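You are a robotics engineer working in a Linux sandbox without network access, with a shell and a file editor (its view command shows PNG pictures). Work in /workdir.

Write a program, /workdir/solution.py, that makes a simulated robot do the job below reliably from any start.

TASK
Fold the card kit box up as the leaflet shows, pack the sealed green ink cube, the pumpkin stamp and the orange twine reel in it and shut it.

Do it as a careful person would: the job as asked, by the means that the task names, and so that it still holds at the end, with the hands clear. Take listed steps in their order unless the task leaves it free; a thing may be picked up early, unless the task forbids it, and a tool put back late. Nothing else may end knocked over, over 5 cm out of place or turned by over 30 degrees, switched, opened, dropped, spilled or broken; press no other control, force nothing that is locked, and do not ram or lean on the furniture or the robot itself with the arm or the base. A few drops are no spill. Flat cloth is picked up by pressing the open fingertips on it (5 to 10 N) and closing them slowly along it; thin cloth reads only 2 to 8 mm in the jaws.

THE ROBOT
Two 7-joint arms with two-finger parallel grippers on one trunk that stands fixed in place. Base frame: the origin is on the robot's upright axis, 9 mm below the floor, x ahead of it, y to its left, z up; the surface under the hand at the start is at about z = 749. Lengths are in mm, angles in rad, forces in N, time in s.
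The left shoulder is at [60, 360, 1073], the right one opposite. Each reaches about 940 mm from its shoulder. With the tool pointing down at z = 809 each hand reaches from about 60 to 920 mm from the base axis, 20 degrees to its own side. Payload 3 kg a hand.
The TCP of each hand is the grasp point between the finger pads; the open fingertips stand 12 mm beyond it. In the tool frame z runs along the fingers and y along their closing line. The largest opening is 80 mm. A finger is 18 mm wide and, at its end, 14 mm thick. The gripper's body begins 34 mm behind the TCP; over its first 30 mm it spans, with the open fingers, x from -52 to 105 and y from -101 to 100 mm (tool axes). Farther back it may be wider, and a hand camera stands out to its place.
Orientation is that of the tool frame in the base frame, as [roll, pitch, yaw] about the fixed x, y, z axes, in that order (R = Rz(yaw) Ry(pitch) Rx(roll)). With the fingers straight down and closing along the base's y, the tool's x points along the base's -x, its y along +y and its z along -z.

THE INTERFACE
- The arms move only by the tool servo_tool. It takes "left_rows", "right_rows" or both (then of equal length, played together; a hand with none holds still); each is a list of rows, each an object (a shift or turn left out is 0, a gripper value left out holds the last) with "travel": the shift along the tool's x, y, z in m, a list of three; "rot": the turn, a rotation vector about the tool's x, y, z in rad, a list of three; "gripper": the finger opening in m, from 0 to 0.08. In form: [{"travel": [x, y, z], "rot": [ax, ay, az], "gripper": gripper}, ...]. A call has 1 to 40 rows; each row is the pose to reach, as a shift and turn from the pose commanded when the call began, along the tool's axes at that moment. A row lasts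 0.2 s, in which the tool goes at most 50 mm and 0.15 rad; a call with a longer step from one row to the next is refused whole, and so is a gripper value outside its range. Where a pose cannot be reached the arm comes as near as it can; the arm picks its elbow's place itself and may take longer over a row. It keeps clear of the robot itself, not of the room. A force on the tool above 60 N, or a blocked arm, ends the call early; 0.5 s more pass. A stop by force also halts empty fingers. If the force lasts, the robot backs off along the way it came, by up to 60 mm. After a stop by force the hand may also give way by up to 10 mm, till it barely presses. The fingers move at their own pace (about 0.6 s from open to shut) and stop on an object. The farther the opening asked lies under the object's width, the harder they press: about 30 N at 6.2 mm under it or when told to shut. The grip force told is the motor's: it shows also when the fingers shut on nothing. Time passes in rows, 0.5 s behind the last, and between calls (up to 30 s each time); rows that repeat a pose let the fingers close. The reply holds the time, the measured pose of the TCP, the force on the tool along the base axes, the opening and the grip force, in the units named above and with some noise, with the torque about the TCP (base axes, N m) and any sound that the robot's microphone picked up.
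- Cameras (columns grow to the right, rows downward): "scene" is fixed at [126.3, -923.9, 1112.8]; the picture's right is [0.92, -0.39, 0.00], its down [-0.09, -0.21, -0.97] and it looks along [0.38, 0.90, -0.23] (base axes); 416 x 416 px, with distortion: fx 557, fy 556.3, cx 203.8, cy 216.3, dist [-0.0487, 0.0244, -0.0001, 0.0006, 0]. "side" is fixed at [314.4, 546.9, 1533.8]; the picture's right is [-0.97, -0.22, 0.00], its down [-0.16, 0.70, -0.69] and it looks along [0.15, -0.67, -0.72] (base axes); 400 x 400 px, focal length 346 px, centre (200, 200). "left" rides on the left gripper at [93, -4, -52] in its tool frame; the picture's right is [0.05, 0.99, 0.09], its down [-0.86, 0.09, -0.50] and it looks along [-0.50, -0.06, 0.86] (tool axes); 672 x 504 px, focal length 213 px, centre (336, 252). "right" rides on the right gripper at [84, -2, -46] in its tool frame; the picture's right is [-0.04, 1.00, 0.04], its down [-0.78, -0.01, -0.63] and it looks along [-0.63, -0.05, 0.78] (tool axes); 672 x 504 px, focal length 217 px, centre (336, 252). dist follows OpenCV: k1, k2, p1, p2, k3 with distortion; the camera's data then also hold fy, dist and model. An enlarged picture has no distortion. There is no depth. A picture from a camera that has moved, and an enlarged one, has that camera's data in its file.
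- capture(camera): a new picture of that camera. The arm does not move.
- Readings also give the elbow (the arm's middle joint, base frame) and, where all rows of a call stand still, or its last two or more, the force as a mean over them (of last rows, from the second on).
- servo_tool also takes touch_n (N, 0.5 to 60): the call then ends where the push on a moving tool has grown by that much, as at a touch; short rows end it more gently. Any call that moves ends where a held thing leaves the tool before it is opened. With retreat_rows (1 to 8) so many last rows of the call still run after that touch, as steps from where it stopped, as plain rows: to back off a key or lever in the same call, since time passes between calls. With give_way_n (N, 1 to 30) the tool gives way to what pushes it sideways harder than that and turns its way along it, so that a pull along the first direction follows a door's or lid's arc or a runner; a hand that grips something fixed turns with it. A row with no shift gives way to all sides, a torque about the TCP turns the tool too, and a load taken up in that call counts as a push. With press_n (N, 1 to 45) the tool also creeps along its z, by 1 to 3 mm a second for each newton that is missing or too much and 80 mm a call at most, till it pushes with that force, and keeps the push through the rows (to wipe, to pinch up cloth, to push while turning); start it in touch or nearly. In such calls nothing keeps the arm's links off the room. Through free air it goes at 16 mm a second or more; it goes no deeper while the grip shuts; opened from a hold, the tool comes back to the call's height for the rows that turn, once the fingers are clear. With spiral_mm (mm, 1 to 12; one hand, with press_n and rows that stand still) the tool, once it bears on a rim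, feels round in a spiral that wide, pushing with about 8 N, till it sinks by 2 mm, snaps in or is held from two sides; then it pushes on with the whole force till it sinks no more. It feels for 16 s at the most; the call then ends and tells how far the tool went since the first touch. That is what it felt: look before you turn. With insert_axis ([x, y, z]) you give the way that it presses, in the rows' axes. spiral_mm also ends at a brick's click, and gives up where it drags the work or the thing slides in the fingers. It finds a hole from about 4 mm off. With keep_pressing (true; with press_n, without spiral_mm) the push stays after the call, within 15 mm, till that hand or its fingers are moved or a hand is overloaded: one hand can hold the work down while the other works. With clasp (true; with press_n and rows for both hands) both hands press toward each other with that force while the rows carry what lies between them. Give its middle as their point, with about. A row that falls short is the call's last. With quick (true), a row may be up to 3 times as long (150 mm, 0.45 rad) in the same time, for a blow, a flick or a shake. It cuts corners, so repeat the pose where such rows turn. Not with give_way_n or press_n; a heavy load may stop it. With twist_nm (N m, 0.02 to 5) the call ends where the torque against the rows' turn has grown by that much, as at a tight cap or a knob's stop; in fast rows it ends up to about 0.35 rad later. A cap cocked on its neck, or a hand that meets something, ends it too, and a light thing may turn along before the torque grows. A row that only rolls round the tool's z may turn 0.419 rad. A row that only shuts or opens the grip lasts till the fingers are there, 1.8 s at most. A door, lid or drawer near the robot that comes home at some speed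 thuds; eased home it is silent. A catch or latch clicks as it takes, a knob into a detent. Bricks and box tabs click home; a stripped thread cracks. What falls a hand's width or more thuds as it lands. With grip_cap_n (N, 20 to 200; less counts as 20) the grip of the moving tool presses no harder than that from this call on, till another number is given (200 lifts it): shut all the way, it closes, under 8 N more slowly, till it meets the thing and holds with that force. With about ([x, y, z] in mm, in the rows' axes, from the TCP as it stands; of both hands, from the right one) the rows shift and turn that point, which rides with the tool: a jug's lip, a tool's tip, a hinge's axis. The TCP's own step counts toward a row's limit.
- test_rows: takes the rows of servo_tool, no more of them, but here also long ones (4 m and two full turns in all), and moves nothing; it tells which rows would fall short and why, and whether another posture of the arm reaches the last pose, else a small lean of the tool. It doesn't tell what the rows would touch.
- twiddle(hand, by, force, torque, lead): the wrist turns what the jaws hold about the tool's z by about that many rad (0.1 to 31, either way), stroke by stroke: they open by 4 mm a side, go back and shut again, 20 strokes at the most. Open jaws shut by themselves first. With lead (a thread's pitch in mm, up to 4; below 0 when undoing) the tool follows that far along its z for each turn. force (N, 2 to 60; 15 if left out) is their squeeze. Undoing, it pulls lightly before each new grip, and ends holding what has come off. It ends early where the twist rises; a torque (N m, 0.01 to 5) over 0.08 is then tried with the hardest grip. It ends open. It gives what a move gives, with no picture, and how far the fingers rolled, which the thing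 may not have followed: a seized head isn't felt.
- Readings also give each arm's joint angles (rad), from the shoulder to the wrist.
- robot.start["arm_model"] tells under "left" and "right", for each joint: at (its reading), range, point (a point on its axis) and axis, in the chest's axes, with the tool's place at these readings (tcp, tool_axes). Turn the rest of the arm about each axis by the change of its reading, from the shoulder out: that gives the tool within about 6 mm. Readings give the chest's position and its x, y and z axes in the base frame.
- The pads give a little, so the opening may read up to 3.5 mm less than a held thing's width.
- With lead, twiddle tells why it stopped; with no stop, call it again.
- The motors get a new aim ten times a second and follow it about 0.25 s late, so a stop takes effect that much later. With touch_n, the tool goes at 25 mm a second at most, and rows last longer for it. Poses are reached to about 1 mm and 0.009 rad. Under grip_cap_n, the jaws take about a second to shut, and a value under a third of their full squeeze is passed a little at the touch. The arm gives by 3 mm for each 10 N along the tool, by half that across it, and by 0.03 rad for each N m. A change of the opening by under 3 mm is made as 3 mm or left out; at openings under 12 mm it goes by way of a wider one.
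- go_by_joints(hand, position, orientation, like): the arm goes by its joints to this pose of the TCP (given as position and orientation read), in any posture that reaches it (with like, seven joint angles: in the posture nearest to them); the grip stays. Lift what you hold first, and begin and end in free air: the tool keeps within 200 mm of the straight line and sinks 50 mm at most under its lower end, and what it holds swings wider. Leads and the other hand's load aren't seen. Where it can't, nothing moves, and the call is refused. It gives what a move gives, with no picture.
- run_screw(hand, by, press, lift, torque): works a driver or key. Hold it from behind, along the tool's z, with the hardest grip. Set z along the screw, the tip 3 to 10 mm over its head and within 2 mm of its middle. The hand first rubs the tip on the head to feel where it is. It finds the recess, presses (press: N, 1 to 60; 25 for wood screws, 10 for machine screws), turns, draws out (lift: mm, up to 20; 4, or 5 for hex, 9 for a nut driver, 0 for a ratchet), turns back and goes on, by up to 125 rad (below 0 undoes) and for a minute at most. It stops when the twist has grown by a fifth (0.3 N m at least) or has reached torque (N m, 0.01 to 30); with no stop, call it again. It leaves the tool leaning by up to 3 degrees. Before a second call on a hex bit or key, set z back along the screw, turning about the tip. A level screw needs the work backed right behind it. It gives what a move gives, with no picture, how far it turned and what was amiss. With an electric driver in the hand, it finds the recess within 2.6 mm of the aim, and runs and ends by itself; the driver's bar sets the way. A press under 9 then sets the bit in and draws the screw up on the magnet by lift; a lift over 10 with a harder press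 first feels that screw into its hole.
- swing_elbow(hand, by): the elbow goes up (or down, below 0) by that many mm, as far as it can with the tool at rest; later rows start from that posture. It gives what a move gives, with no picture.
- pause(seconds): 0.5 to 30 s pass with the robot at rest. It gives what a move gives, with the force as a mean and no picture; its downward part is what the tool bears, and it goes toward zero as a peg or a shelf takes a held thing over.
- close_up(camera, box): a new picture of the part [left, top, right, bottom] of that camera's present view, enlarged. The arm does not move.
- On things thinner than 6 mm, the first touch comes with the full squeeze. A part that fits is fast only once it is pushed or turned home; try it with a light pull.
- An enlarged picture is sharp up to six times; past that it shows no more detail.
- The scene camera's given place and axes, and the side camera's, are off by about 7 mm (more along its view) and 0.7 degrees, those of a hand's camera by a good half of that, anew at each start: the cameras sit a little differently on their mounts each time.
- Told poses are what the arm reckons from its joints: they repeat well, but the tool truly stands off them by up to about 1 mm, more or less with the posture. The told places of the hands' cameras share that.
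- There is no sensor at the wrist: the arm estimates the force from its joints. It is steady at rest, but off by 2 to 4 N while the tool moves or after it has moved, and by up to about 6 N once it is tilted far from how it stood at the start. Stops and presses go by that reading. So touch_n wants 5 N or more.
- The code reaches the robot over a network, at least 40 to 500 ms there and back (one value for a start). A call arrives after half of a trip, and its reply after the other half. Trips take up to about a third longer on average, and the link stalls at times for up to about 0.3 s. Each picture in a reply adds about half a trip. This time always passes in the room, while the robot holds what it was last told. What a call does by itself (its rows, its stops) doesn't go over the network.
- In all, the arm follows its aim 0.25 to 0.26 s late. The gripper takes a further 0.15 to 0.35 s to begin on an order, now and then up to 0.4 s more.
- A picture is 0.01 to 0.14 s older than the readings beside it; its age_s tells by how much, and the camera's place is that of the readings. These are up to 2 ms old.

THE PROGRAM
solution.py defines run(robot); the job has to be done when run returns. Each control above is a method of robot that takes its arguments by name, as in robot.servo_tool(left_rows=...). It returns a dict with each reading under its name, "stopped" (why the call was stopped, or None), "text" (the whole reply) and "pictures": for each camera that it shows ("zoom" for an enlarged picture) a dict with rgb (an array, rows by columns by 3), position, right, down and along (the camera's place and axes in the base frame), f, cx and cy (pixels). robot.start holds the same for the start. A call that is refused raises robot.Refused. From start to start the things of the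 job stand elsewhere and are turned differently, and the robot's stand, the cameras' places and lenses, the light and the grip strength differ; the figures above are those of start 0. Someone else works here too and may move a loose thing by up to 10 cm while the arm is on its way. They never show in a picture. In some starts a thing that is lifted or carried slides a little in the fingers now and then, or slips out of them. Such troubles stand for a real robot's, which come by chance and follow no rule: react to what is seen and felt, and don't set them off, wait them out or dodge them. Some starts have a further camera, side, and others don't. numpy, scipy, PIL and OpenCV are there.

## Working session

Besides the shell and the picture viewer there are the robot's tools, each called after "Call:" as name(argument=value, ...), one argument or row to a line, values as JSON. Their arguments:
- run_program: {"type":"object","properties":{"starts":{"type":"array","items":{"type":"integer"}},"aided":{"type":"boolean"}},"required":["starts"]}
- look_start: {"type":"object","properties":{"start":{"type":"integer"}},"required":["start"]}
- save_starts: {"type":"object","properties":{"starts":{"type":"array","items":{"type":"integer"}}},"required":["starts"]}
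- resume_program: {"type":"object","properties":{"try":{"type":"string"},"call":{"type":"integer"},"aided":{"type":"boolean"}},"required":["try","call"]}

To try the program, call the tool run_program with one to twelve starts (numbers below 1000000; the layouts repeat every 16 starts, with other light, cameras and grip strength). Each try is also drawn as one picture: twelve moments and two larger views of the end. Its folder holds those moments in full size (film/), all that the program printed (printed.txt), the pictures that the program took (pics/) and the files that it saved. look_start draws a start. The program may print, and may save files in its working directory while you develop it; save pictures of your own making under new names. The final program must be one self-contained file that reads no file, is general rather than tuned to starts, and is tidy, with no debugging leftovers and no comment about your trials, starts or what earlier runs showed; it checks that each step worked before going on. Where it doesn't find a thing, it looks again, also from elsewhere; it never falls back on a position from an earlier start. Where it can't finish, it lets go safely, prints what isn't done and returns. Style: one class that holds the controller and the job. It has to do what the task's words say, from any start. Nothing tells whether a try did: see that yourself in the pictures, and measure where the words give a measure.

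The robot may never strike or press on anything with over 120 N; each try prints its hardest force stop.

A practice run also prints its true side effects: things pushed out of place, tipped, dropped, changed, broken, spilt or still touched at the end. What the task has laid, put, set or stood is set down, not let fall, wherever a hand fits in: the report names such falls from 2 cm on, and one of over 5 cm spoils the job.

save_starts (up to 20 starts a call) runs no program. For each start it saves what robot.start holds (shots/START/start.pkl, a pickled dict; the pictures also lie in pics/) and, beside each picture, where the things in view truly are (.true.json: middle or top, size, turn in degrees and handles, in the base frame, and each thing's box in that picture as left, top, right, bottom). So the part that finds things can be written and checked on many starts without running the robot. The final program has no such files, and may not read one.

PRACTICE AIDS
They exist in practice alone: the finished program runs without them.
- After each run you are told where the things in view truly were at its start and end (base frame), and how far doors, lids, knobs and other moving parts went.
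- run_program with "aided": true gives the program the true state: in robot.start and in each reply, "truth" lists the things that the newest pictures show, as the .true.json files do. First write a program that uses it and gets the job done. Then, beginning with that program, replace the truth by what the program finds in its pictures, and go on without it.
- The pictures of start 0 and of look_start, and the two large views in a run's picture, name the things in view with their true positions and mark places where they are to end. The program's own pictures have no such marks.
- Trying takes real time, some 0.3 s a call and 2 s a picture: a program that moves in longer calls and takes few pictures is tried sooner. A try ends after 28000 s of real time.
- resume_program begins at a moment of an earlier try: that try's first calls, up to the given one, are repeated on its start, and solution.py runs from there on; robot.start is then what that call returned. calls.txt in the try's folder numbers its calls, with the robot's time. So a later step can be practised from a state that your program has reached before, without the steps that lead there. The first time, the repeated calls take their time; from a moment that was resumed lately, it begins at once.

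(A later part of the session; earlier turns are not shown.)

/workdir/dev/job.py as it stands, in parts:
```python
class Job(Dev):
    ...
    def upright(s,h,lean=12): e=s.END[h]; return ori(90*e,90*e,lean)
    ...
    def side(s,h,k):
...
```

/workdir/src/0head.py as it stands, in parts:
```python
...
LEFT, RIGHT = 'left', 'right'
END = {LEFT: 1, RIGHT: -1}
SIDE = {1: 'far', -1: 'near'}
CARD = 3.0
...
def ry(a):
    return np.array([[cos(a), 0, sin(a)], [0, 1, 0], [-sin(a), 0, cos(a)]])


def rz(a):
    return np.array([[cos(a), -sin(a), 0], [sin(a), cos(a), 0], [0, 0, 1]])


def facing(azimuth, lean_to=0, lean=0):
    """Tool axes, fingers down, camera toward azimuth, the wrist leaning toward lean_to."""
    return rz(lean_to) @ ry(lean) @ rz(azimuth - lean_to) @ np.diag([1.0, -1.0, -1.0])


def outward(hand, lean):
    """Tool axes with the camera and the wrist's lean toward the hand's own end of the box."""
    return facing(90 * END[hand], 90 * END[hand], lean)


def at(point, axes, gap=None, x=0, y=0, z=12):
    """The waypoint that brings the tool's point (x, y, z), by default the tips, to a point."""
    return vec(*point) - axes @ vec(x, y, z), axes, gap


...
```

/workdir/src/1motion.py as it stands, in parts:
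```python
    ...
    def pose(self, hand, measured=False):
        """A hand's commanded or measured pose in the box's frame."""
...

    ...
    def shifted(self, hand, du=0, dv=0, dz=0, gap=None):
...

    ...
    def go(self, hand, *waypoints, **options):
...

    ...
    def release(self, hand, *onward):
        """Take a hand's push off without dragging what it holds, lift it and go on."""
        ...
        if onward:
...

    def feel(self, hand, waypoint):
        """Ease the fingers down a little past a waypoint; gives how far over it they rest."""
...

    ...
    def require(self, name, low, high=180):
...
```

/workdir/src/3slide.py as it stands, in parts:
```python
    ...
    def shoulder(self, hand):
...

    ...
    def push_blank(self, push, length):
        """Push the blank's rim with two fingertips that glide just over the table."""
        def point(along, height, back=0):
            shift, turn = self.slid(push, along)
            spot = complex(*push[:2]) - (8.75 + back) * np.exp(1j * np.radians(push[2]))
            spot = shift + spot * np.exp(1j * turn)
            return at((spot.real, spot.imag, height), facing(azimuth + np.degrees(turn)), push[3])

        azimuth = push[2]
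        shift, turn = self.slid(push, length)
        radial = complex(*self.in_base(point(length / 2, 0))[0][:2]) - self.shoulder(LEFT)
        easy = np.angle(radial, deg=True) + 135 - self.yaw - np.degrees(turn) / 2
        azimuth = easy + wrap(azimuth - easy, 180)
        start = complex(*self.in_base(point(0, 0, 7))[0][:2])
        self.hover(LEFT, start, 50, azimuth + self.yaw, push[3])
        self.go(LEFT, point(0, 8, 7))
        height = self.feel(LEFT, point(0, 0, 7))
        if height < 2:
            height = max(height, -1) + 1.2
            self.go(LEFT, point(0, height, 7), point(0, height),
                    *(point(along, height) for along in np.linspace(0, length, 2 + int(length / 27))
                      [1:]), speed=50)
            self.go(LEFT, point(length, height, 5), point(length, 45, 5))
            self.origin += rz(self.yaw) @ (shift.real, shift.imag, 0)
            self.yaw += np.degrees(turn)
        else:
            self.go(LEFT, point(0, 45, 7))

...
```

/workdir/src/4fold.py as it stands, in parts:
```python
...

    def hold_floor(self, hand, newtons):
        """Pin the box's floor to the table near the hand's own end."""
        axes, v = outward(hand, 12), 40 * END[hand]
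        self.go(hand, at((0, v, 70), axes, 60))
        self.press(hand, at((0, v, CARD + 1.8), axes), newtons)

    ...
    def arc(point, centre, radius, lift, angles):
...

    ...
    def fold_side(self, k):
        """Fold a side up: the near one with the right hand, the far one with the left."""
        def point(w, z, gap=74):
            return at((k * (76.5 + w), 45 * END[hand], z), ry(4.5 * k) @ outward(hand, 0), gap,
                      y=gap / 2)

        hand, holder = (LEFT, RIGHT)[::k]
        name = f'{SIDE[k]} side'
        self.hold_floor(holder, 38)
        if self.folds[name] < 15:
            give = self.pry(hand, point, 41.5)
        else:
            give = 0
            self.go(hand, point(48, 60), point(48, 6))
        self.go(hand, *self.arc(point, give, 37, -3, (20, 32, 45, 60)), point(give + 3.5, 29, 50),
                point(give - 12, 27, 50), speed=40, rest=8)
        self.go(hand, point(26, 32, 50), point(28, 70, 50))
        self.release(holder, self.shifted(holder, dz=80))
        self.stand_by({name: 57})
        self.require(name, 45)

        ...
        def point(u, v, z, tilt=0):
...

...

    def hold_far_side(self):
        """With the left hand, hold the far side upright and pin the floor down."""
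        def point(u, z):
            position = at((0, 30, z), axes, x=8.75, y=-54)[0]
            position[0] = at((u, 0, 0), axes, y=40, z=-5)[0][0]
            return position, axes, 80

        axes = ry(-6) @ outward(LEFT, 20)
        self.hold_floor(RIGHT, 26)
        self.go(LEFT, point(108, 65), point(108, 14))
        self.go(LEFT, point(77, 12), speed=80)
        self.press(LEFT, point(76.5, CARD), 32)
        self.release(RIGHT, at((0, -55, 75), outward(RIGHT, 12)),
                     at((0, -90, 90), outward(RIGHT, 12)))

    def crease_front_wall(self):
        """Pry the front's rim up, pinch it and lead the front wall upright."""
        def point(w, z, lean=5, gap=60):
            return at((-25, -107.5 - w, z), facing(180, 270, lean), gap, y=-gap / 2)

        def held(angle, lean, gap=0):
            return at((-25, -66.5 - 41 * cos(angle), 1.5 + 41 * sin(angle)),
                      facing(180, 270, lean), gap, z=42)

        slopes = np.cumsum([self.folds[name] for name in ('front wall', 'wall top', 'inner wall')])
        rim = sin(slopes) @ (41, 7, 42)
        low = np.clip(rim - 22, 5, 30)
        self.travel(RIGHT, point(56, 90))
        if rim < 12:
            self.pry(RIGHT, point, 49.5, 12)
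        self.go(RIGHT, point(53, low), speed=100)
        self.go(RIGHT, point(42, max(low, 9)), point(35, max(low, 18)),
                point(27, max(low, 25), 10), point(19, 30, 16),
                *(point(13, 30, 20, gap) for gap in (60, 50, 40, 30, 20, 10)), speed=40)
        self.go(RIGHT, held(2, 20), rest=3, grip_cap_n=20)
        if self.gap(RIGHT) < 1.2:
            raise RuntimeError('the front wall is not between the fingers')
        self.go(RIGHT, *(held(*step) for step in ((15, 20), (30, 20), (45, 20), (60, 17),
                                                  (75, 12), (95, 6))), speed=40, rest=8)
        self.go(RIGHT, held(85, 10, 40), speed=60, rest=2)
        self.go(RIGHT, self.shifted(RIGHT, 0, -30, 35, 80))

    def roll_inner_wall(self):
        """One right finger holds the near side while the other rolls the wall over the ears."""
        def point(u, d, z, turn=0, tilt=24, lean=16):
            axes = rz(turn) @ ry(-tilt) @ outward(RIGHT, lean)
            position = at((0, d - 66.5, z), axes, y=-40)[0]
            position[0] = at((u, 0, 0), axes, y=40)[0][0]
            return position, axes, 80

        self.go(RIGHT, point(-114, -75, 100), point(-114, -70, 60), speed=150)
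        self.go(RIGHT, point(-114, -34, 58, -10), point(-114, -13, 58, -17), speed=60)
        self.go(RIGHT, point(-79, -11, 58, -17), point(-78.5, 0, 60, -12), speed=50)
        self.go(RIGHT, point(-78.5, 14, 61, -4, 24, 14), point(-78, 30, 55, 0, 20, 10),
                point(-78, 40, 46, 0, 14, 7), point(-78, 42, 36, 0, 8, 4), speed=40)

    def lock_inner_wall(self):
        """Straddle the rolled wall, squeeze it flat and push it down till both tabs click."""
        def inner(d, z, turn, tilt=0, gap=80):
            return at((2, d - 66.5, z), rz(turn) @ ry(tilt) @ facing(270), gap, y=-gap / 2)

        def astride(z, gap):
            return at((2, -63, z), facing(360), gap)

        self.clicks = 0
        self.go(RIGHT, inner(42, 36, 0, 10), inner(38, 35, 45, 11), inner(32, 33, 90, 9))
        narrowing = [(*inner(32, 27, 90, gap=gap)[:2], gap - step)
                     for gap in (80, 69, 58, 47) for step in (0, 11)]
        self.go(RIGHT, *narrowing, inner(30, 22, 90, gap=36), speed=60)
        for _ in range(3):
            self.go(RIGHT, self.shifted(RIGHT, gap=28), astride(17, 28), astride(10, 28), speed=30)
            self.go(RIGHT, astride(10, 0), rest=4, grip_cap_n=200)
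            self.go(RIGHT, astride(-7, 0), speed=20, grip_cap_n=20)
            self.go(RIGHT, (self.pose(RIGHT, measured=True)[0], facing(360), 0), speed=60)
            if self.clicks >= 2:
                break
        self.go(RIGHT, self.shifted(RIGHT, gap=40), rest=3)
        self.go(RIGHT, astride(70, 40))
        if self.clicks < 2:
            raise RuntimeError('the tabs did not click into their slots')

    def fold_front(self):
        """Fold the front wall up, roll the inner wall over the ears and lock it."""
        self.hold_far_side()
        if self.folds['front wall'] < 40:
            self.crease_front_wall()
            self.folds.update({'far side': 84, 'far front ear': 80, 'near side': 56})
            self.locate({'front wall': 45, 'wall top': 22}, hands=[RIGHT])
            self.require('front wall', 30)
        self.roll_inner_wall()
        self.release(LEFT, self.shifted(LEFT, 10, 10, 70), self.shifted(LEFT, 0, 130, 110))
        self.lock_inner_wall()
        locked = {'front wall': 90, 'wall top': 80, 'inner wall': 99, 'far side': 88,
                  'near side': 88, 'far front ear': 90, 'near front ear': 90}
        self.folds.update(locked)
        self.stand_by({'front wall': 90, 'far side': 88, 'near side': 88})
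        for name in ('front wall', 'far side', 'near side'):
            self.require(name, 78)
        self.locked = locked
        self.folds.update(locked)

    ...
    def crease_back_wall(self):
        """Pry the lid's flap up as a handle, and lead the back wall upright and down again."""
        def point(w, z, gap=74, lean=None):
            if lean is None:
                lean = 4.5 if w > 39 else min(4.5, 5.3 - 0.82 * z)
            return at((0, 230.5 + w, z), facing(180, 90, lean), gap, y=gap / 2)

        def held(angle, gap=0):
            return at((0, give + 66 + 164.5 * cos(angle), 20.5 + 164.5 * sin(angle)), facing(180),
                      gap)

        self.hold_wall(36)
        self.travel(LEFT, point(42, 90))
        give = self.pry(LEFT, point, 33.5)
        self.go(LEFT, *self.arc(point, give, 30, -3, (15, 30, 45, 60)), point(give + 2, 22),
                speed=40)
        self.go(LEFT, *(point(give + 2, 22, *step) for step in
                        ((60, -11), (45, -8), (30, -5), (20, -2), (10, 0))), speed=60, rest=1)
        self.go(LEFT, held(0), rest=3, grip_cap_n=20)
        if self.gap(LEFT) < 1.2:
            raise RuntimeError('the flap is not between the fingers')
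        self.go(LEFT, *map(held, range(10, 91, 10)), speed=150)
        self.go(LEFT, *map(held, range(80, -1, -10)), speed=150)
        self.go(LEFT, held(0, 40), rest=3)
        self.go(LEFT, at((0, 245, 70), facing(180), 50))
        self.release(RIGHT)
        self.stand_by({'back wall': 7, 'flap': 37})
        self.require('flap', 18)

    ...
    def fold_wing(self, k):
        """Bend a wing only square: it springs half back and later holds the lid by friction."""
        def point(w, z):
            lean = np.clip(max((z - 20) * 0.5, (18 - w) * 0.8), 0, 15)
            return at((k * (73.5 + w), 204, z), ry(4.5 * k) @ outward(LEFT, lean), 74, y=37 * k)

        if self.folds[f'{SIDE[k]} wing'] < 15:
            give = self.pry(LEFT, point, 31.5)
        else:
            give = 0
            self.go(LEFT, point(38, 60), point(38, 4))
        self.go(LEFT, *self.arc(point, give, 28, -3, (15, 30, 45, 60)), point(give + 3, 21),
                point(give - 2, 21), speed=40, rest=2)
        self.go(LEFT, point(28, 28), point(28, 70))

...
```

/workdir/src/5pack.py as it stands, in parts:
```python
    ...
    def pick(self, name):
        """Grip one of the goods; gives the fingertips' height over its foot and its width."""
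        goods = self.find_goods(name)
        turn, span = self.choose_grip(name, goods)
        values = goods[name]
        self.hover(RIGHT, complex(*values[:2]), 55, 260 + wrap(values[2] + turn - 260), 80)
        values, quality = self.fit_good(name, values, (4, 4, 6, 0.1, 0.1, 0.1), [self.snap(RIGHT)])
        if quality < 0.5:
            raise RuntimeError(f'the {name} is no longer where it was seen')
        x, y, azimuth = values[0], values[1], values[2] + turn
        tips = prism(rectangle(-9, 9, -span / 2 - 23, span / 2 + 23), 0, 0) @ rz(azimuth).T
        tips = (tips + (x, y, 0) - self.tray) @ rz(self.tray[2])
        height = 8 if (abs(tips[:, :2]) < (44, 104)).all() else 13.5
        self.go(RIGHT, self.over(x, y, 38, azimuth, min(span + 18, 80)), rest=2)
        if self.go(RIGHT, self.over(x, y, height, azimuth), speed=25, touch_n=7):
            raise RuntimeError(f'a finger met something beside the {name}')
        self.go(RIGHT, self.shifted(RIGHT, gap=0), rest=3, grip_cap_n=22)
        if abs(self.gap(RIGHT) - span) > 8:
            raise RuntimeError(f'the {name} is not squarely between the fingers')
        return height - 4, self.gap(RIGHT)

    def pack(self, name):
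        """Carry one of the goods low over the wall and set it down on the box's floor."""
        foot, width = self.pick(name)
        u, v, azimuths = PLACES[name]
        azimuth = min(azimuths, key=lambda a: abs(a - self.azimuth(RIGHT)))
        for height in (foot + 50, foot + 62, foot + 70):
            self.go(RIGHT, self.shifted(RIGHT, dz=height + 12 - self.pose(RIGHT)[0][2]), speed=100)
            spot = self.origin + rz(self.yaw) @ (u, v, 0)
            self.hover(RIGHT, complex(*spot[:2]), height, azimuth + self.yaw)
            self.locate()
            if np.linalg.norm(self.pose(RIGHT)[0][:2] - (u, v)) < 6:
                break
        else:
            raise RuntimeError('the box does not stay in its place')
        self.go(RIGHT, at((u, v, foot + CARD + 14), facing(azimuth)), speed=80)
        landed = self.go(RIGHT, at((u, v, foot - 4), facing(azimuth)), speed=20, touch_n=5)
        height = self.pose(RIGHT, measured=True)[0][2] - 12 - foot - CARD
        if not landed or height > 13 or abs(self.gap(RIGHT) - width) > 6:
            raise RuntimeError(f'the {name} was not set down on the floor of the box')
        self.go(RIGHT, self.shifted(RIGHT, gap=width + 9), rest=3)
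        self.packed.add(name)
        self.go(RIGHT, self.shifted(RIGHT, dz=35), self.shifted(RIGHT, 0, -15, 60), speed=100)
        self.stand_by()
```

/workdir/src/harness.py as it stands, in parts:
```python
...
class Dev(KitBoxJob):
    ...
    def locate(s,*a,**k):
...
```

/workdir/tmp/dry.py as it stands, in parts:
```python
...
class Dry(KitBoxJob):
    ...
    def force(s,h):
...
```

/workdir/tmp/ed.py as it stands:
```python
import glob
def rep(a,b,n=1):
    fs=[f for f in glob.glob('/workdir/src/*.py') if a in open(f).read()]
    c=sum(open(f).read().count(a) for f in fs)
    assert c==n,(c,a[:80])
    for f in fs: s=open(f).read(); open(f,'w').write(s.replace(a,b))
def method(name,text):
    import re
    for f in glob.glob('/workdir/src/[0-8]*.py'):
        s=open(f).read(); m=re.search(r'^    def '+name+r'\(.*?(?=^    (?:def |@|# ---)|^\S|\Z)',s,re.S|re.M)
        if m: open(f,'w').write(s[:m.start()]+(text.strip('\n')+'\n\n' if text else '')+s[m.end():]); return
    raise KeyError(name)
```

```bash
cd /workdir && grep -A 60 -m1 'stopped in row 12' runs/073_start16/log.txt | sed 's/ play:202//' | grep -E 'fw=|wt=|^[!~]|g[0-3]\.' | cut -c1-130; echo; grep -A 60 -m1 'stopped in row 14' runs/073_start17/log.txt | sed 's/ play:202//' | grep -E 'fw=|wt=|^[!~]|g[0-3]\.' | cut -c1-130; grep -B3 -A2 -m1 'fw=[4-9][0-9]' runs/072_start16/log.txt | cut -c1-140; grep -n -E '^ *22[2-5]\b' runs/073_start16/calls.txt | cut -c1-300
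```

```text
! stopped in row 12 (left hand): the force on the tool passed its limit at 108 N (the readings are from after the stop); the comma
! fold_front: stopped in row 12 (left hand): the force on the tool passed its limit at 108 N (the readings are from after the stop
225 r[-25.3 -84.9 87.3] F[0 1 -2] g0.0 w-0.9 | Rs=64
227 l[36.9 29.9 109.4] F[-1 1 -2] g79.5 w-0.9 r[-25. -85.4 109.9] F[0 -1 -1] g0.0 w-0.8 | Rs=62 box[499 134 750 2 0]
~ locate q0.99 err[-0.6 0.8 -0.2] wt=23/18 iw=24/31
238 l[38.4 26.8 20.5] F[10 2 24] g79.2 w-1.2 H27 | fw=-0
244 H37 r[-25. -120.4 43.4] F[-1 -1 -2] g10.8 w-1.0 | fw=2 wt=30 iw=45 box[497 134 750 2 0]
245 H36 r[-25.1 -124.6 42.4] F[-3 -8 1] g3.0 w-1.0 | wt=32 iw=39
246 r[-26.7 -82.3 79.6] F[0 1 0] g0.0 w-0.9 | Rs=62 fw=4 wt=25 iw=31 box[476 136 750 1 0]
! stopped in row 13 (left hand): the force on the tool passed its limit at 124 N (the readings are from after the stop); the comma
! fold_front: stopped in row 13 (left hand): the force on the tool passed its limit at 124 N (the readings are from after the stop
247 r[-26.2 -83.3 87.2] F[1 0 -2] g0.0 w-0.9 |
249 l[37. 30.3 109.4] F[-2 1 -2] g79.5 w-0.9 r[-25.8 -82.8 110.] F[-1 0 -1] g0.0 w-0.8 |
~ locate q1.00 err[-0.6 0.7 -0.7]
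259 l[38.7 26. 31.7] F[2 1 0] g80.0 w-1.2 H25 | fw=2
260 l[38.6 25.8 20.4] F[13 0 26] g79.0 w-1.2 H23 | Rs=93 fw=-0
266 H37 r[-25.1 -120.4 43.4] F[1 -1 0] g10.2 w-1.1 | Rs=91 fw=3 wt=34 iw=39
267 H37 r[-25. -124.1 41.9] F[0 -8 1] g3.0 w-1.1 | wt=36 iw=35
268 r[-26.6 -80.3 80.] F[-1 -1 -1] g0.0 w-0.9 | Rs=69 wt=26 iw=31 box[464 140 750 2 0]
! stopped in row 13 (left hand): the force on the tool passed its limit at 60 N (the readings are from after the stop); the comman
! fold_front: stopped in row 13 (left hand): the force on the tool passed its limit at 60 N (the readings are from after the stop)

! stopped in row 14 (left hand): the force on the tool passed its limit at 111 N (the readings are from after the stop); the comma
! fold_front: stopped in row 14 (left hand): the force on the tool passed its limit at 111 N (the readings are from after the stop
155 r[-25.4 -78.2 88.4] F[2 -1 -1] g0.0 w-0.9 |
157 l[31.7 28.8 109.5] F[0 0 -1] g80.0 w-0.9 r[-25.2 -78.3 109.9] F[2 -1 -1] g0.0 w-0.9 | Rs=61 box[452 177 737 2 0]
~ locate q1.00 err[-0.5 -0.4 -0.1] wt=22/37 iw=22/8
168 l[38. 27.6 20.8] F[18 -2 34] g78.7 w-1.3 H25 | Rs=93 fw=-0
174 H43 r[-24.8 -120.5 42.7] F[2 0 -1] g12.5 w-1.1 | fw=2 wt=52 iw=13
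175 H44 r[-24.9 -122. 42.9] F[1 -2 0] g2.7 w-1.1 | Rs=91 wt=55
176 r[-24.9 -81.7 79.7] F[2 0 1] g5.1 w-0.9 | Rs=68 wt=40 iw=9 box[432 178 737 3 0]
! stopped in row 13 (left hand): the force on the tool passed its limit at 84 N (the readings are from after the stop); the comman
! fold_front: stopped in row 13 (left hand): the force on the tool passed its limit at 84 N (the readings are from after the stop)
177 r[-25.2 -81.9 88.1] F[1 -2 0] g0.0 w-0.9 |
179 l[29.8 28.9 109.7] F[0 0 -1] g80.0 w-1.0 r[-25.4 -82. 110.6] F[2 0 0] g0.0 w-0.9 | Rs=61 box[426 178 737 2 0]
~ locate q1.00 err[0.3 -0.1 0.] wt=26/40 iw=25/9
! stopped in row 7 (left hand): the force on the tool passed its limit at 81 N (the readings are from after the stop) (hand on the
! fold_front: stopped in row 7 (left hand): the force on the tool passed its limit at 81 N (the readings are from after the stop) 
189 pry:804 r[-25.4 -134.2 17.2] F[-1 1 -2] g59.5 w-1.0 | wt=10 iw=6
190 crease_front_wall:873 r[-24.5 -120.1 43.4] F[2 -2 0] g10.5 w-1.0 | Rs=90 fw=5 wt=50 iw=15
191 crease_front_wall:875 r[-24.9 -122.9 42.3] F[1 -3 0] g2.8 w-1.0 |
192 crease_front_wall:878 r[-27.9 -63.2 82.2] F[-8 -9 0] g3.0 w-0.9 | Rs=84 Ls=55 Rfe=91 Lfe=92 fw=91 wt=9 iw=-9 box[520 134 750 2 0]
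193 crease_front_wall:880 r[-24.9 -77. 83.8] F[0 0 0] g40.2 w-0.9 | Rfe=84 Lfe=68 fw=57 wt=24 iw=0
194 crease_front_wall:881 r[-24.8 -107.3 118.5] F[0 0 -2] g80.0 w-0.8 | Rfe=80 Lfe=62 fw=46
222:222 365.9 s servo_tool
223:223 367.8 s servo_tool
224:224 370.9 s servo_tool
225:225 371.9 s servo_tool
```

```bash
cd /workdir && f(){ tmp/c 073 "$@" | sed 's/ play:202//; s/ w-\?[0-9.]*//g'; }; f 16 'far side stands' 21 1 | head -14;  f 24 'near side stands' 21 1 | head -14; f 26 'far side stands' 21 1 | head -14; f 22 'stopped in row 9' 5 1; f 22 'was not felt' 12 1
```

```text
== 16
115 r[-0. -42.9 15.3] F[3 0 28] g59.5 |
116 r[-0. -42.9 15.3] F[3 1 34] g59.5 |
117 l[88.1 44.8 75.7] F[-1 1 -2] g74.0 H34 |
118 l[88.3 44.7 23.4] F[0 1 -1] g74.0 H35 |
119 l[88.4 44.5 15.5] F[-2 -1 3] g74.0 H34 |
120 l[85.3 45. 16.1] F[-2 2 0] g74.0 H34 |
121 l[79.7 45. 17.6] F[9 -1 -1] g75.8 H34 | Rs=2
122 l[78.5 45.5 17.6] F[12 1 0] g76.2 H35 | box[521 131 750 1 0]
123 l[77.8 45.7 17.9] F[13 0 0] g76.2 H35 |
124 l[72.1 44.3 24.1] F[-1 1 -1] g74.0 H34 | Rs=-0
125 l[84.4 44.5 23.5] F[-2 0 -2] g74.0 H34 |
126 l[84.6 44. 16.3] F[-2 1 1] g74.0 H34 |
127 l[73.7 45.1 17.6] F[2 1 1] g74.5 H34 |
== 24
109 l[0.2 42.1 16.2] F[5 0 42] g60.1 |
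110 l[0.2 42.1 16.2] F[3 0 40] g60.1 |
111 H40 r[-88.9 -45.4 75.1] F[-1 0 1] g74.2 |
112 H40 r[-88.8 -45.8 23.] F[-1 0 1] g74.2 |
113 H40 r[-89. -45.7 15.3] F[0 0 8] g74.2 |
114 H40 r[-86. -46.2 15.7] F[-4 -1 2] g74.2 |
115 H40 r[-80.4 -45.7 15.3] F[-11 -4 3] g75.6 |
116 H39 r[-78.6 -45.7 15.1] F[-18 -5 3] g76.3 |
117 H39 r[-78. -45.7 15.] F[-18 -5 4] g76.7 |
118 H39 r[-76.8 -46.3 20.2] F[-16 -4 -3] g76.3 | Ls=7 box[505 179 734 2 0]
119 H39 r[-84.4 -46.3 23.] F[0 -1 0] g74.2 | Ls=0
120 H39 r[-85.3 -46. 15.6] F[-1 0 2] g74.2 |
121 H39 r[-77.6 -45.9 15.1] F[-17 -4 4] g76.7 |
== 26
104 l[73.3 48.8 16.] F[15 2 2] g75.8 H40 | box[519 185 747 2 0]
105 l[72.8 48.8 22.5] F[14 3 0] g75.8 H40 | Rs=10
106 l[85.6 44.9 21.7] F[1 0 1] g74.0 H39 | Rs=0
107 l[89.5 44.9 21.8] F[1 0 1] g74.0 H39 |
108 l[89.3 45.7 15.8] F[-5 0 11] g73.5 H38 |
109 l[88.8 45.6 15.9] F[4 0 5] g74.5 H39 |
110 l[79.9 45.7 16.1] F[5 -1 6] g74.5 H38 |
111 l[75.5 45.6 15.8] F[7 -1 5] g74.8 H39 |
112 l[73. 46.8 15.9] F[16 0 2] g75.7 H40 |
113 l[72.1 47.2 22.4] F[16 2 0] g75.7 H41 | Rs=9
114 l[84.5 45.3 21.2] F[0 -2 -1] g74.0 H41 | Rs=0
115 l[85.5 45.3 16.] F[1 -1 6] g73.8 H41 |
116 l[72.3 46.4 16.1] F[16 -1 2] g75.7 H40 |
== 22
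273 l[ 0.5 191.1 27.3] F[2 4 3] g75.2 H41 | fl=92
274 l[ 0.4 224.5 34.4] F[-2 1 0] g9.7 H41 | fl=91
275 l[ 0.1 227.5 34.2] F[0 1 3] g2.5 H41 |
276 l[-1. 63.2 197.6] F[-1 2 2] g2.5 H40 | lid=13 fl=-2
277 l[ 0.8 228.3 34.6] F[2 2 0] g2.5 | lid=-0 fl=90
! stopped in row 9 (left hand):  at 60 N 
== 22
303 l[ 0.3 218. 15.5] F[-1 3 4] g74.1 H37 |
304 l[ 0.2 213.5 15.6] F[1 3 0] g74.3 H37 |
305 l[-0. 211.3 19.9] F[0 -2 -2] g73.9 H37 | lid=2 fl=47
306 l[-0.4 230.3 19.7] F[2 1 -2] g73.7 H36 | lid=-0 fl=40
307 l[ 0.4 234.5 22.5] F[1 1 0] g73.7 H37 |
308 l[ 0.1 234.5 15.4] F[-1 1 7] g73.5 H37 |
309 l[ 0.2 234. 15.4] F[1 4 6] g74.5 H37 |
310 l[ 0.3 223.2 15.4] F[-2 4 4] g73.9 H37 |
311 l[ 0.7 218.8 15.6] F[-1 6 4] g74.5 H37 |
312 l[ 0.3 215. 15.7] F[1 7 5] g74.9 H37 |
313 l[ 0.5 212.4 20.] F[0 -1 -2] g73.9 H37 | lid=2 fl=46
314 l[-0. 230. 19.6] F[0 -1 0] g73.7 H37 | lid=0 fl=40
! crease_back_wall: the edge of the cardas not felt
```

```bash
cd /workdir && f(){ tmp/c 073 "$@" | sed 's/ play:202//; s/ w-\?[0-9.][0-9.]*//g'; }; f 26 'far wing stands' 38 1 | head -14; grep -B3 -A9 -E 'held thing left' runs/073_start26/log.txt | tail -14 | sed 's/ play:202//' | cut -c1-170; f 24 'out of reach' 3 1; grep -hE '(Rs|Ls|Rw|Lw|fl)=(3[5-9]|4[0-9]|5[0-3])( |$)' runs/073_*/log.txt | grep -E 'g7[4-7]' | sed -E 's/.*(F\[[^]]*\]) (g[0-9.]*).*\| (.{5}).*/\1\2 \3;/' | tr '\n' ' '
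```

```text
== 26
288 r[ 1. 132.4 17.1] F[1 3 26] g59.5 | box[522 128 759 0 9]
289 r[ 1. 132.4 17.] F[0 3 36] g59.5 |
290 l[-0.6 281.5 19.6] F[-1 -2 2] g49.7 H36 |
291 l[-0.2 221.5 17.1] F[-2 4 10] g49.9 H36 | fl=171
292 l[-0.3 271.1 80.4] F[2 -2 1] g49.7 H36 | fl=93
293 l[77. 207.4 74.1] F[3 -1 3] g73.7 H37 |
294 l[76.6 204.8 23.4] F[1 0 1] g73.7 H36 |
295 l[76. 204.2 15.8] F[-2 1 10] g73.2 H36 |
296 l[73.8 204.5 16.2] F[4 -2 3] g73.8 H36 |
297 l[67.9 204.8 16.6] F[13 -2 2] g75.1 H37 |
298 l[66. 205.5 16.8] F[17 -2 2] g75.7 H37 |
299 l[65.1 205.5 17.] F[19 0 1] g75.8 H37 |
300 l[58.9 204.1 22.9] F[0 -3 0] g73.7 H37 |
== 24
34 l[-34.6 203.2 12.1] F[-2 1 1] g29.9 | box[544 398 734 73 0]
35 l[-39.8 205.5 56.] F[0 1 0] g29.9 |
36 l[-44.1 95.5 122.6] F[-1 0 0] g79.9 |
! left hand out of reach, approached as far as the arm can: row 4 (row 4: joint 5, 6 at its end (1 is at the shoulder); short by 7.0 mm and 0.0 rad)
F[-15 -5 5]g76.5 Ls=39; F[10 2 5]g76.2 Rs=41; F[-14 -5 6]g76.5 Ls=37; F[11 0 5]g75.5 Rs=42; F[-17 -7 7]g75.8 Ls=38; F[12 -1 5]g74.9 Rs=41; F[-15 -4 6]g77.5 Ls=39; F[13 2 1]g77.0 Rs=39; F[2 15 4]g77.9 fl=39; F[2 0 -2]g74.1 lid=2; F[-15 -6 3]g75.6 Ls=39; F[9 4 4]g75.0 Rs=42; F[-1 14 8]g75.6 Lfe=9; F[14 2 7]g75.8 Rw=40; F[-2 3 2]g74.0 Rw=45; F[-1 0 0]g74.0 Lw=42; F[-10 -2 3]g75.6 Ls=48; F[-15 -5 7]g75.8 Ls=37; F[11 0 3]g75.2 Rs=40; F[10 1 1]g74.9 Rs=46; F[-1 14 8]g75.9 Rfe=9; F[14 1 5]g76.2 Rw=39; F[0 -1 3]g74.6 Rw=45; 
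```

```bash
cd /workdir && sed -n '/^# 12/,/^# 13/p' runs/073_start26/log.txt | sed 's/ play:202//; s/ w-\?[0-9.][0-9.]*//g' | cut -c1-150; sed -n '/^# 10/,/^# 12/p' runs/073_start26/log.txt | sed 's/ play:202//; s/ w-\?[0-9.][0-9.]*//g' | grep -E 'cube|stamp|^!' | cut -c1-130
```

```text
# 12 pack('twine reel',) call 438 t828 elbow552
439 r[ 80.9 -203. 176.9] F[0 -1 1] g80.0 |
441 r[ 80.6 -203. 176.6] F[-2 0 1] g80.0 |
~ twine reel [ 1.2 -0.9 161.2 1.3 1.1 0.2]
443 r[130. -210. 66.7] F[0 1 2] g80.0 |
445 r[130. -209.4 49.3] F[-1 1 0] g56.6 |
446 r[130.4 -209.7 19.7] F[0 0 0] g55.0 |
447 r[130.4 -209.7 19.5] F[0 0 0] g30.8 |
448 r[129.9 -209.7 65.9] F[0 0 0] g30.8 | reel[657 -84 810 -161 0]
449 r[40.6 -3.3 65.7] F[-1 0 1] g30.8 | reel[561 122 809 142 0]
~ locate q0.95 err[1.1 -0.8 0.5] Lw=49/42?
452 r[41.3 -3.3 32.7] F[-1 -1 0] g30.8 | reel[562 121 777 141 0]
453 r[41.2 -3.9 18.2] F[-1 1 2] g30.8 | box[522 125 747 1 0] reel[562 121 762 141 0]
454 r[41.3 -3.9 18.2] F[-1 1 2] g39.8 | box[523 123 747 0 0] reel[563 118 762 140 0]
455 r[41.4 -18.8 78.] F[1 1 -1] g39.8 | reel[563 102 819 140 3]
456 l[-0.6 234.5 162.] F[1 0 0] g79.6 r[-0.2 -75.9 132.1] F[0 2 0] g79.8 | reel[559 82 762 147 0]
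~ locate q0.97 err[0.1 -0.8 0.3]
# 13 shut() call 458 t863 elbow552
# 10 pack('ink cube',) call 398 t759 elbow645
~ ink cube [-0.5 -1.7 -89.7 0.1 -0.1 -1.3]
~ stamp [ 1. -1. 180.4 0.1 -0.9 -0.6]
407 r[ -3.8 -213.5 25.1] F[-1 -2 1] g31.9 | cube[521 -92 762 109 0]
408 r[ -4.2 -213.3 71.2] F[0 1 1] g31.9 | cube[521 -92 808 109 0]
409 r[1.5 29.1 71.1] F[-2 -1 2] g31.9 | cube[523 149 808 -178 0]
412 r[1.1 29.1 37.8] F[1 0 0] g31.9 | cube[522 150 774 -178 0]
413 r[2. 30. 23.8] F[0 -1 0] g31.9 | cube[524 150 760 -178 0]
414 r[1.3 29.6 23.7] F[0 0 0] g40.8 | cube[522 150 760 -178 0]
# 11 pack('stamp',) call 418 t791 elbow552
~ stamp [ 0.8 -0.9 180.4 0.2 -0.6 -0.8]
428 r[ 70.1 -186.6 65.9] F[0 0 0] g32.0 | stamp[598 -63 808 -78 0]
429 r[-38.5 -6.8 66.1] F[1 0 1] g32.0 | stamp[486 116 808 1 0]
432 r[-39.5 -6.4 32.8] F[-1 1 1] g32.0 | stamp[484 116 775 1 0]
433 r[-38.9 -6.2 18.8] F[-2 0 1] g32.0 | stamp[485 116 761 1 0]
```

```bash
cd /workdir
cat > tmp/e.py <<'E'
from ed import *
method('press','''
    def inward(self, hand):
        """The level direction from a hand to its shoulder."""
        way = rz(-self.yaw) @ (self.arm_model[hand]['point'][0] - self.aim[hand][0]) * (1, 1, 0)
        return way / np.linalg.norm(way)

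    def press(self, hand, waypoint, newtons):
        """Press straight down with a force, at the waypoint where the fingertips just touch.

        The arm gives both upward and away from its shoulder, which the aim makes up for.
        """
        position, axes, gap = waypoint
        self.go(hand, (position + (0, 0, 8), axes, gap))
        wanted, inward = self.force(hand) + (0, 0, newtons), self.inward(hand)
        self.go(hand, waypoint, (position + newtons * (0.1 * inward - (0, 0, 0.4)), axes, gap),
                speed=20)
        excess = self.force(hand) - wanted
        if np.linalg.norm(excess) > 4:
            mend = excess * (0.2, 0.2, 0.45) - 0.1 * inward * excess[2]
            self.go(hand, self.shifted(hand, *np.clip(mend, -8, 8)), speed=10)
''')
method('hold_floor','''
    def hold_floor(self, hand, newtons, v=40):
        """Pin the blank to the table, v from its floor's middle toward the hand's own end."""
        axes = outward(hand, 12)
        self.go(hand, at((0, v * END[hand], 70), axes, 60))
        self.press(hand, at((0, v * END[hand], CARD + 1.8), axes), newtons)
''')
method('pry','''
    def pry(self, hand, point, length, angle, newtons=16):
        """Lift a panel that lies at a low angle by a pad's friction on its edge.

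        point(w, z) puts the pad's lower corner w from the crease.  A lift that slips off still
        leaves the edge higher for the next.  The pad ends low before the raised edge.  Gives how
        far the crease gave way to the push.
        """
        self.go(hand, point(length + 7, 60), speed=240)
        away = point(length + 8, 0)[0] - point(length + 7, 0)[0]
        rise, give = max(-0.3 * away @ self.inward(hand), 0), 0
        for sink in (0.3, 1, 1.7) if angle < 15 else ():
            self.go(hand, point(length + 7, 8))
            height = self.feel(hand, point(length + 7, 0)) - sink
            if height > 2.6:
                raise RuntimeError('a finger came down on the card')
            self.go(hand, point(length + 7, height), point(length + 4, height), speed=15)
            unloaded, depth, lack = self.force(hand), 0, newtons
            while lack > 2 and depth < 12:
                depth += min(5, lack / 2)
                self.go(hand, point(length - depth, height - rise * min(depth, 8)), speed=15)
                lack = newtons - (self.force(hand) - unloaded) @ away
            give = max(7 - depth, -5)
            self.go(hand, *self.arc(point, give, length - 7, 0, (12, 24, 36, 45)), speed=24, rest=1)
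            loaded = self.force(hand)
            self.go(hand, point(length + 3, 20), speed=60)
            if (loaded - self.force(hand)) @ away > newtons / 3:
                break
        self.go(hand, point(length + 5, 12), point(length + 5, 5), speed=60)
        return give
''')
rep('''        if self.folds[name] < 15:
            give = self.pry(hand, point, 41.5)
        else:
            give = 0
            self.go(hand, point(48, 60), point(48, 6))
''','''        give = self.pry(hand, point, 41.5, self.folds[name])
''')
rep('''        if self.folds[f'{SIDE[k]} wing'] < 15:
            give = self.pry(LEFT, point, 31.5)
        else:
            give = 0
            self.go(LEFT, point(38, 60), point(38, 4))
''','''        give = self.pry(LEFT, point, 31.5, self.folds[f'{SIDE[k]} wing'])
''')
rep("self.pry(LEFT, point, 33.5)","self.pry(LEFT, point, 33.5, self.folds['flap'])")
rep('''        if rim < 12:
            self.pry(RIGHT, point, 49.5, 12)
        self.go(RIGHT, point(53, low), speed=100)
''','''        if rim < 12:
            self.pry(RIGHT, point, 49.5, 0, 12)
        self.go(RIGHT, point(53, low), speed=100)
''')
method('hold_far_side','''
    def straddle_far_side(self):
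        """Pin the floor down with one left finger, the other one outside the far side."""
        axes = ry(-6) @ outward(LEFT, 20)
        self.go(LEFT, at((10, 30, 65), axes, 80, x=8.75, y=-54))
        self.press(LEFT, at((10, 30, CARD), axes, x=8.75, y=-54), 32)

    def pull_far_side(self):
        """Close the left fingers round the one on the floor till the far side stands upright."""
        position, axes = self.pose(LEFT)
        self.go(LEFT, *((position + axes @ (0, gap / 2 - 40, 0), axes, gap)
                        for gap in range(76, 55, -4)), speed=8, rest=2)
''')
rep("(75, 12), (95, 6))), speed=40, rest=8)","(75, 14), (93, 12))), speed=40, rest=10)")
rep("held(85, 10, 40)","held(83, 14, 40)")
rep("point(-114, -70, 60), speed=150","point(-114, -72, 54), speed=150")
method('lock_inner_wall','''
    def lock_inner_wall(self):
        """Straddle the rolled wall, squeeze it flat and push it down till both tabs click."""
        def inner(d, z, turn=90, tilt=0, gap=80):
            return at((2, d - 66.5, z), rz(turn) @ ry(tilt) @ facing(270), gap, y=-gap / 2)

        def astride(z, gap):
            return at((2, -63, z), facing(360), gap)

        self.clicks = 0
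        self.hold_floor(LEFT, 22, 160)
        self.go(RIGHT, inner(42, 36, 0, 10), inner(37, 35, 45, 11), inner(30, 34, 90, 9))
        self.go(RIGHT, *(inner(30, 34, gap=gap) for gap in range(80, 31, -4)), rest=2)
        self.go(RIGHT, inner(26, 10, gap=28), speed=30)
        self.release(LEFT, self.shifted(LEFT, dz=80))
        self.origin += rz(self.yaw) @ (0, 8.5, 0)
        for _ in range(3):
            self.go(RIGHT, self.shifted(RIGHT, gap=28), astride(10, 28), speed=30)
            self.go(RIGHT, astride(10, 0), rest=4, grip_cap_n=200)
            self.go(RIGHT, astride(-7, 0), speed=20, grip_cap_n=20)
            self.go(RIGHT, (self.pose(RIGHT, measured=True)[0], facing(360), 0), speed=60)
            if self.clicks >= 2:
                break
        self.go(RIGHT, self.shifted(RIGHT, gap=40), rest=3)
        self.go(RIGHT, astride(70, 40))
        if self.clicks < 2:
            raise RuntimeError('the tabs did not click into their slots')
''')
rep('''        self.hold_far_side()
        if self.folds['front wall'] < 40:
            self.crease_front_wall()
            self.folds.update({'far side': 84, 'far front ear': 80, 'near side': 56})
            self.locate({'front wall': 45, 'wall top': 22}, hands=[RIGHT])
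            self.require('front wall', 30)
        self.roll_inner_wall()
        self.release(LEFT, self.shifted(LEFT, 10, 10, 70), self.shifted(LEFT, 0, 130, 110))
''','''        self.straddle_far_side()
        if self.folds['front wall'] < 38:
            self.crease_front_wall()
        self.pull_far_side()
        self.folds.update({'far side': 88, 'far front ear': 80, 'near side': 56})
        self.locate({'front wall': 43, 'wall top': 22}, hands=[RIGHT])
        self.require('front wall', 30)
        self.roll_inner_wall()
        self.release(LEFT, self.shifted(LEFT, 10, 10, 70))
''')
rep('''        self.go(LEFT, *map(held, range(80, -1, -10)), speed=150)
        self.go(LEFT, held(0, 40), rest=3)
''','''        self.go(LEFT, *map(held, range(80, 9, -10)), speed=150)
        self.go(LEFT, held(1.5), held(1.5, 40), speed=40, rest=3)
''')
rep("self.go(LEFT, point(length, height, 5), point(length, 45, 5))","self.go(LEFT, point(length, height + 3, 5), point(length, 45, 5), speed=100)")
rep('''        """Grip one of the goods; gives the fingertips' height over its foot and its width."""''','''        """Grip one of the goods; gives the fingertips' height over its foot and its span."""''')
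rep("return height - 4, self.gap(RIGHT)","return height - 4, span")
rep('''        foot, width = self.pick(name)
''','''        foot, span = self.pick(name)
        width = self.gap(RIGHT)
''')
rep("gap=width + 9","gap=max(width, span) + 12")
rep("if abs(self.gap(RIGHT) - span) > 8:","if not -12 < self.gap(RIGHT) - span < 7:")
E
python3 tmp/e.py; ./mk fails=1
```

```text
dry 525,130: 670 s, 410 calls; lay_out:768 noik 0 left; roll_inner_wall:926 hands 3 ; release:307 hands 1 ; fold_lid_rims:1072 hands 2 ; raise_lid:1098 elbow -657 ; lower_lid:1261 arms -6 j6-j7
```

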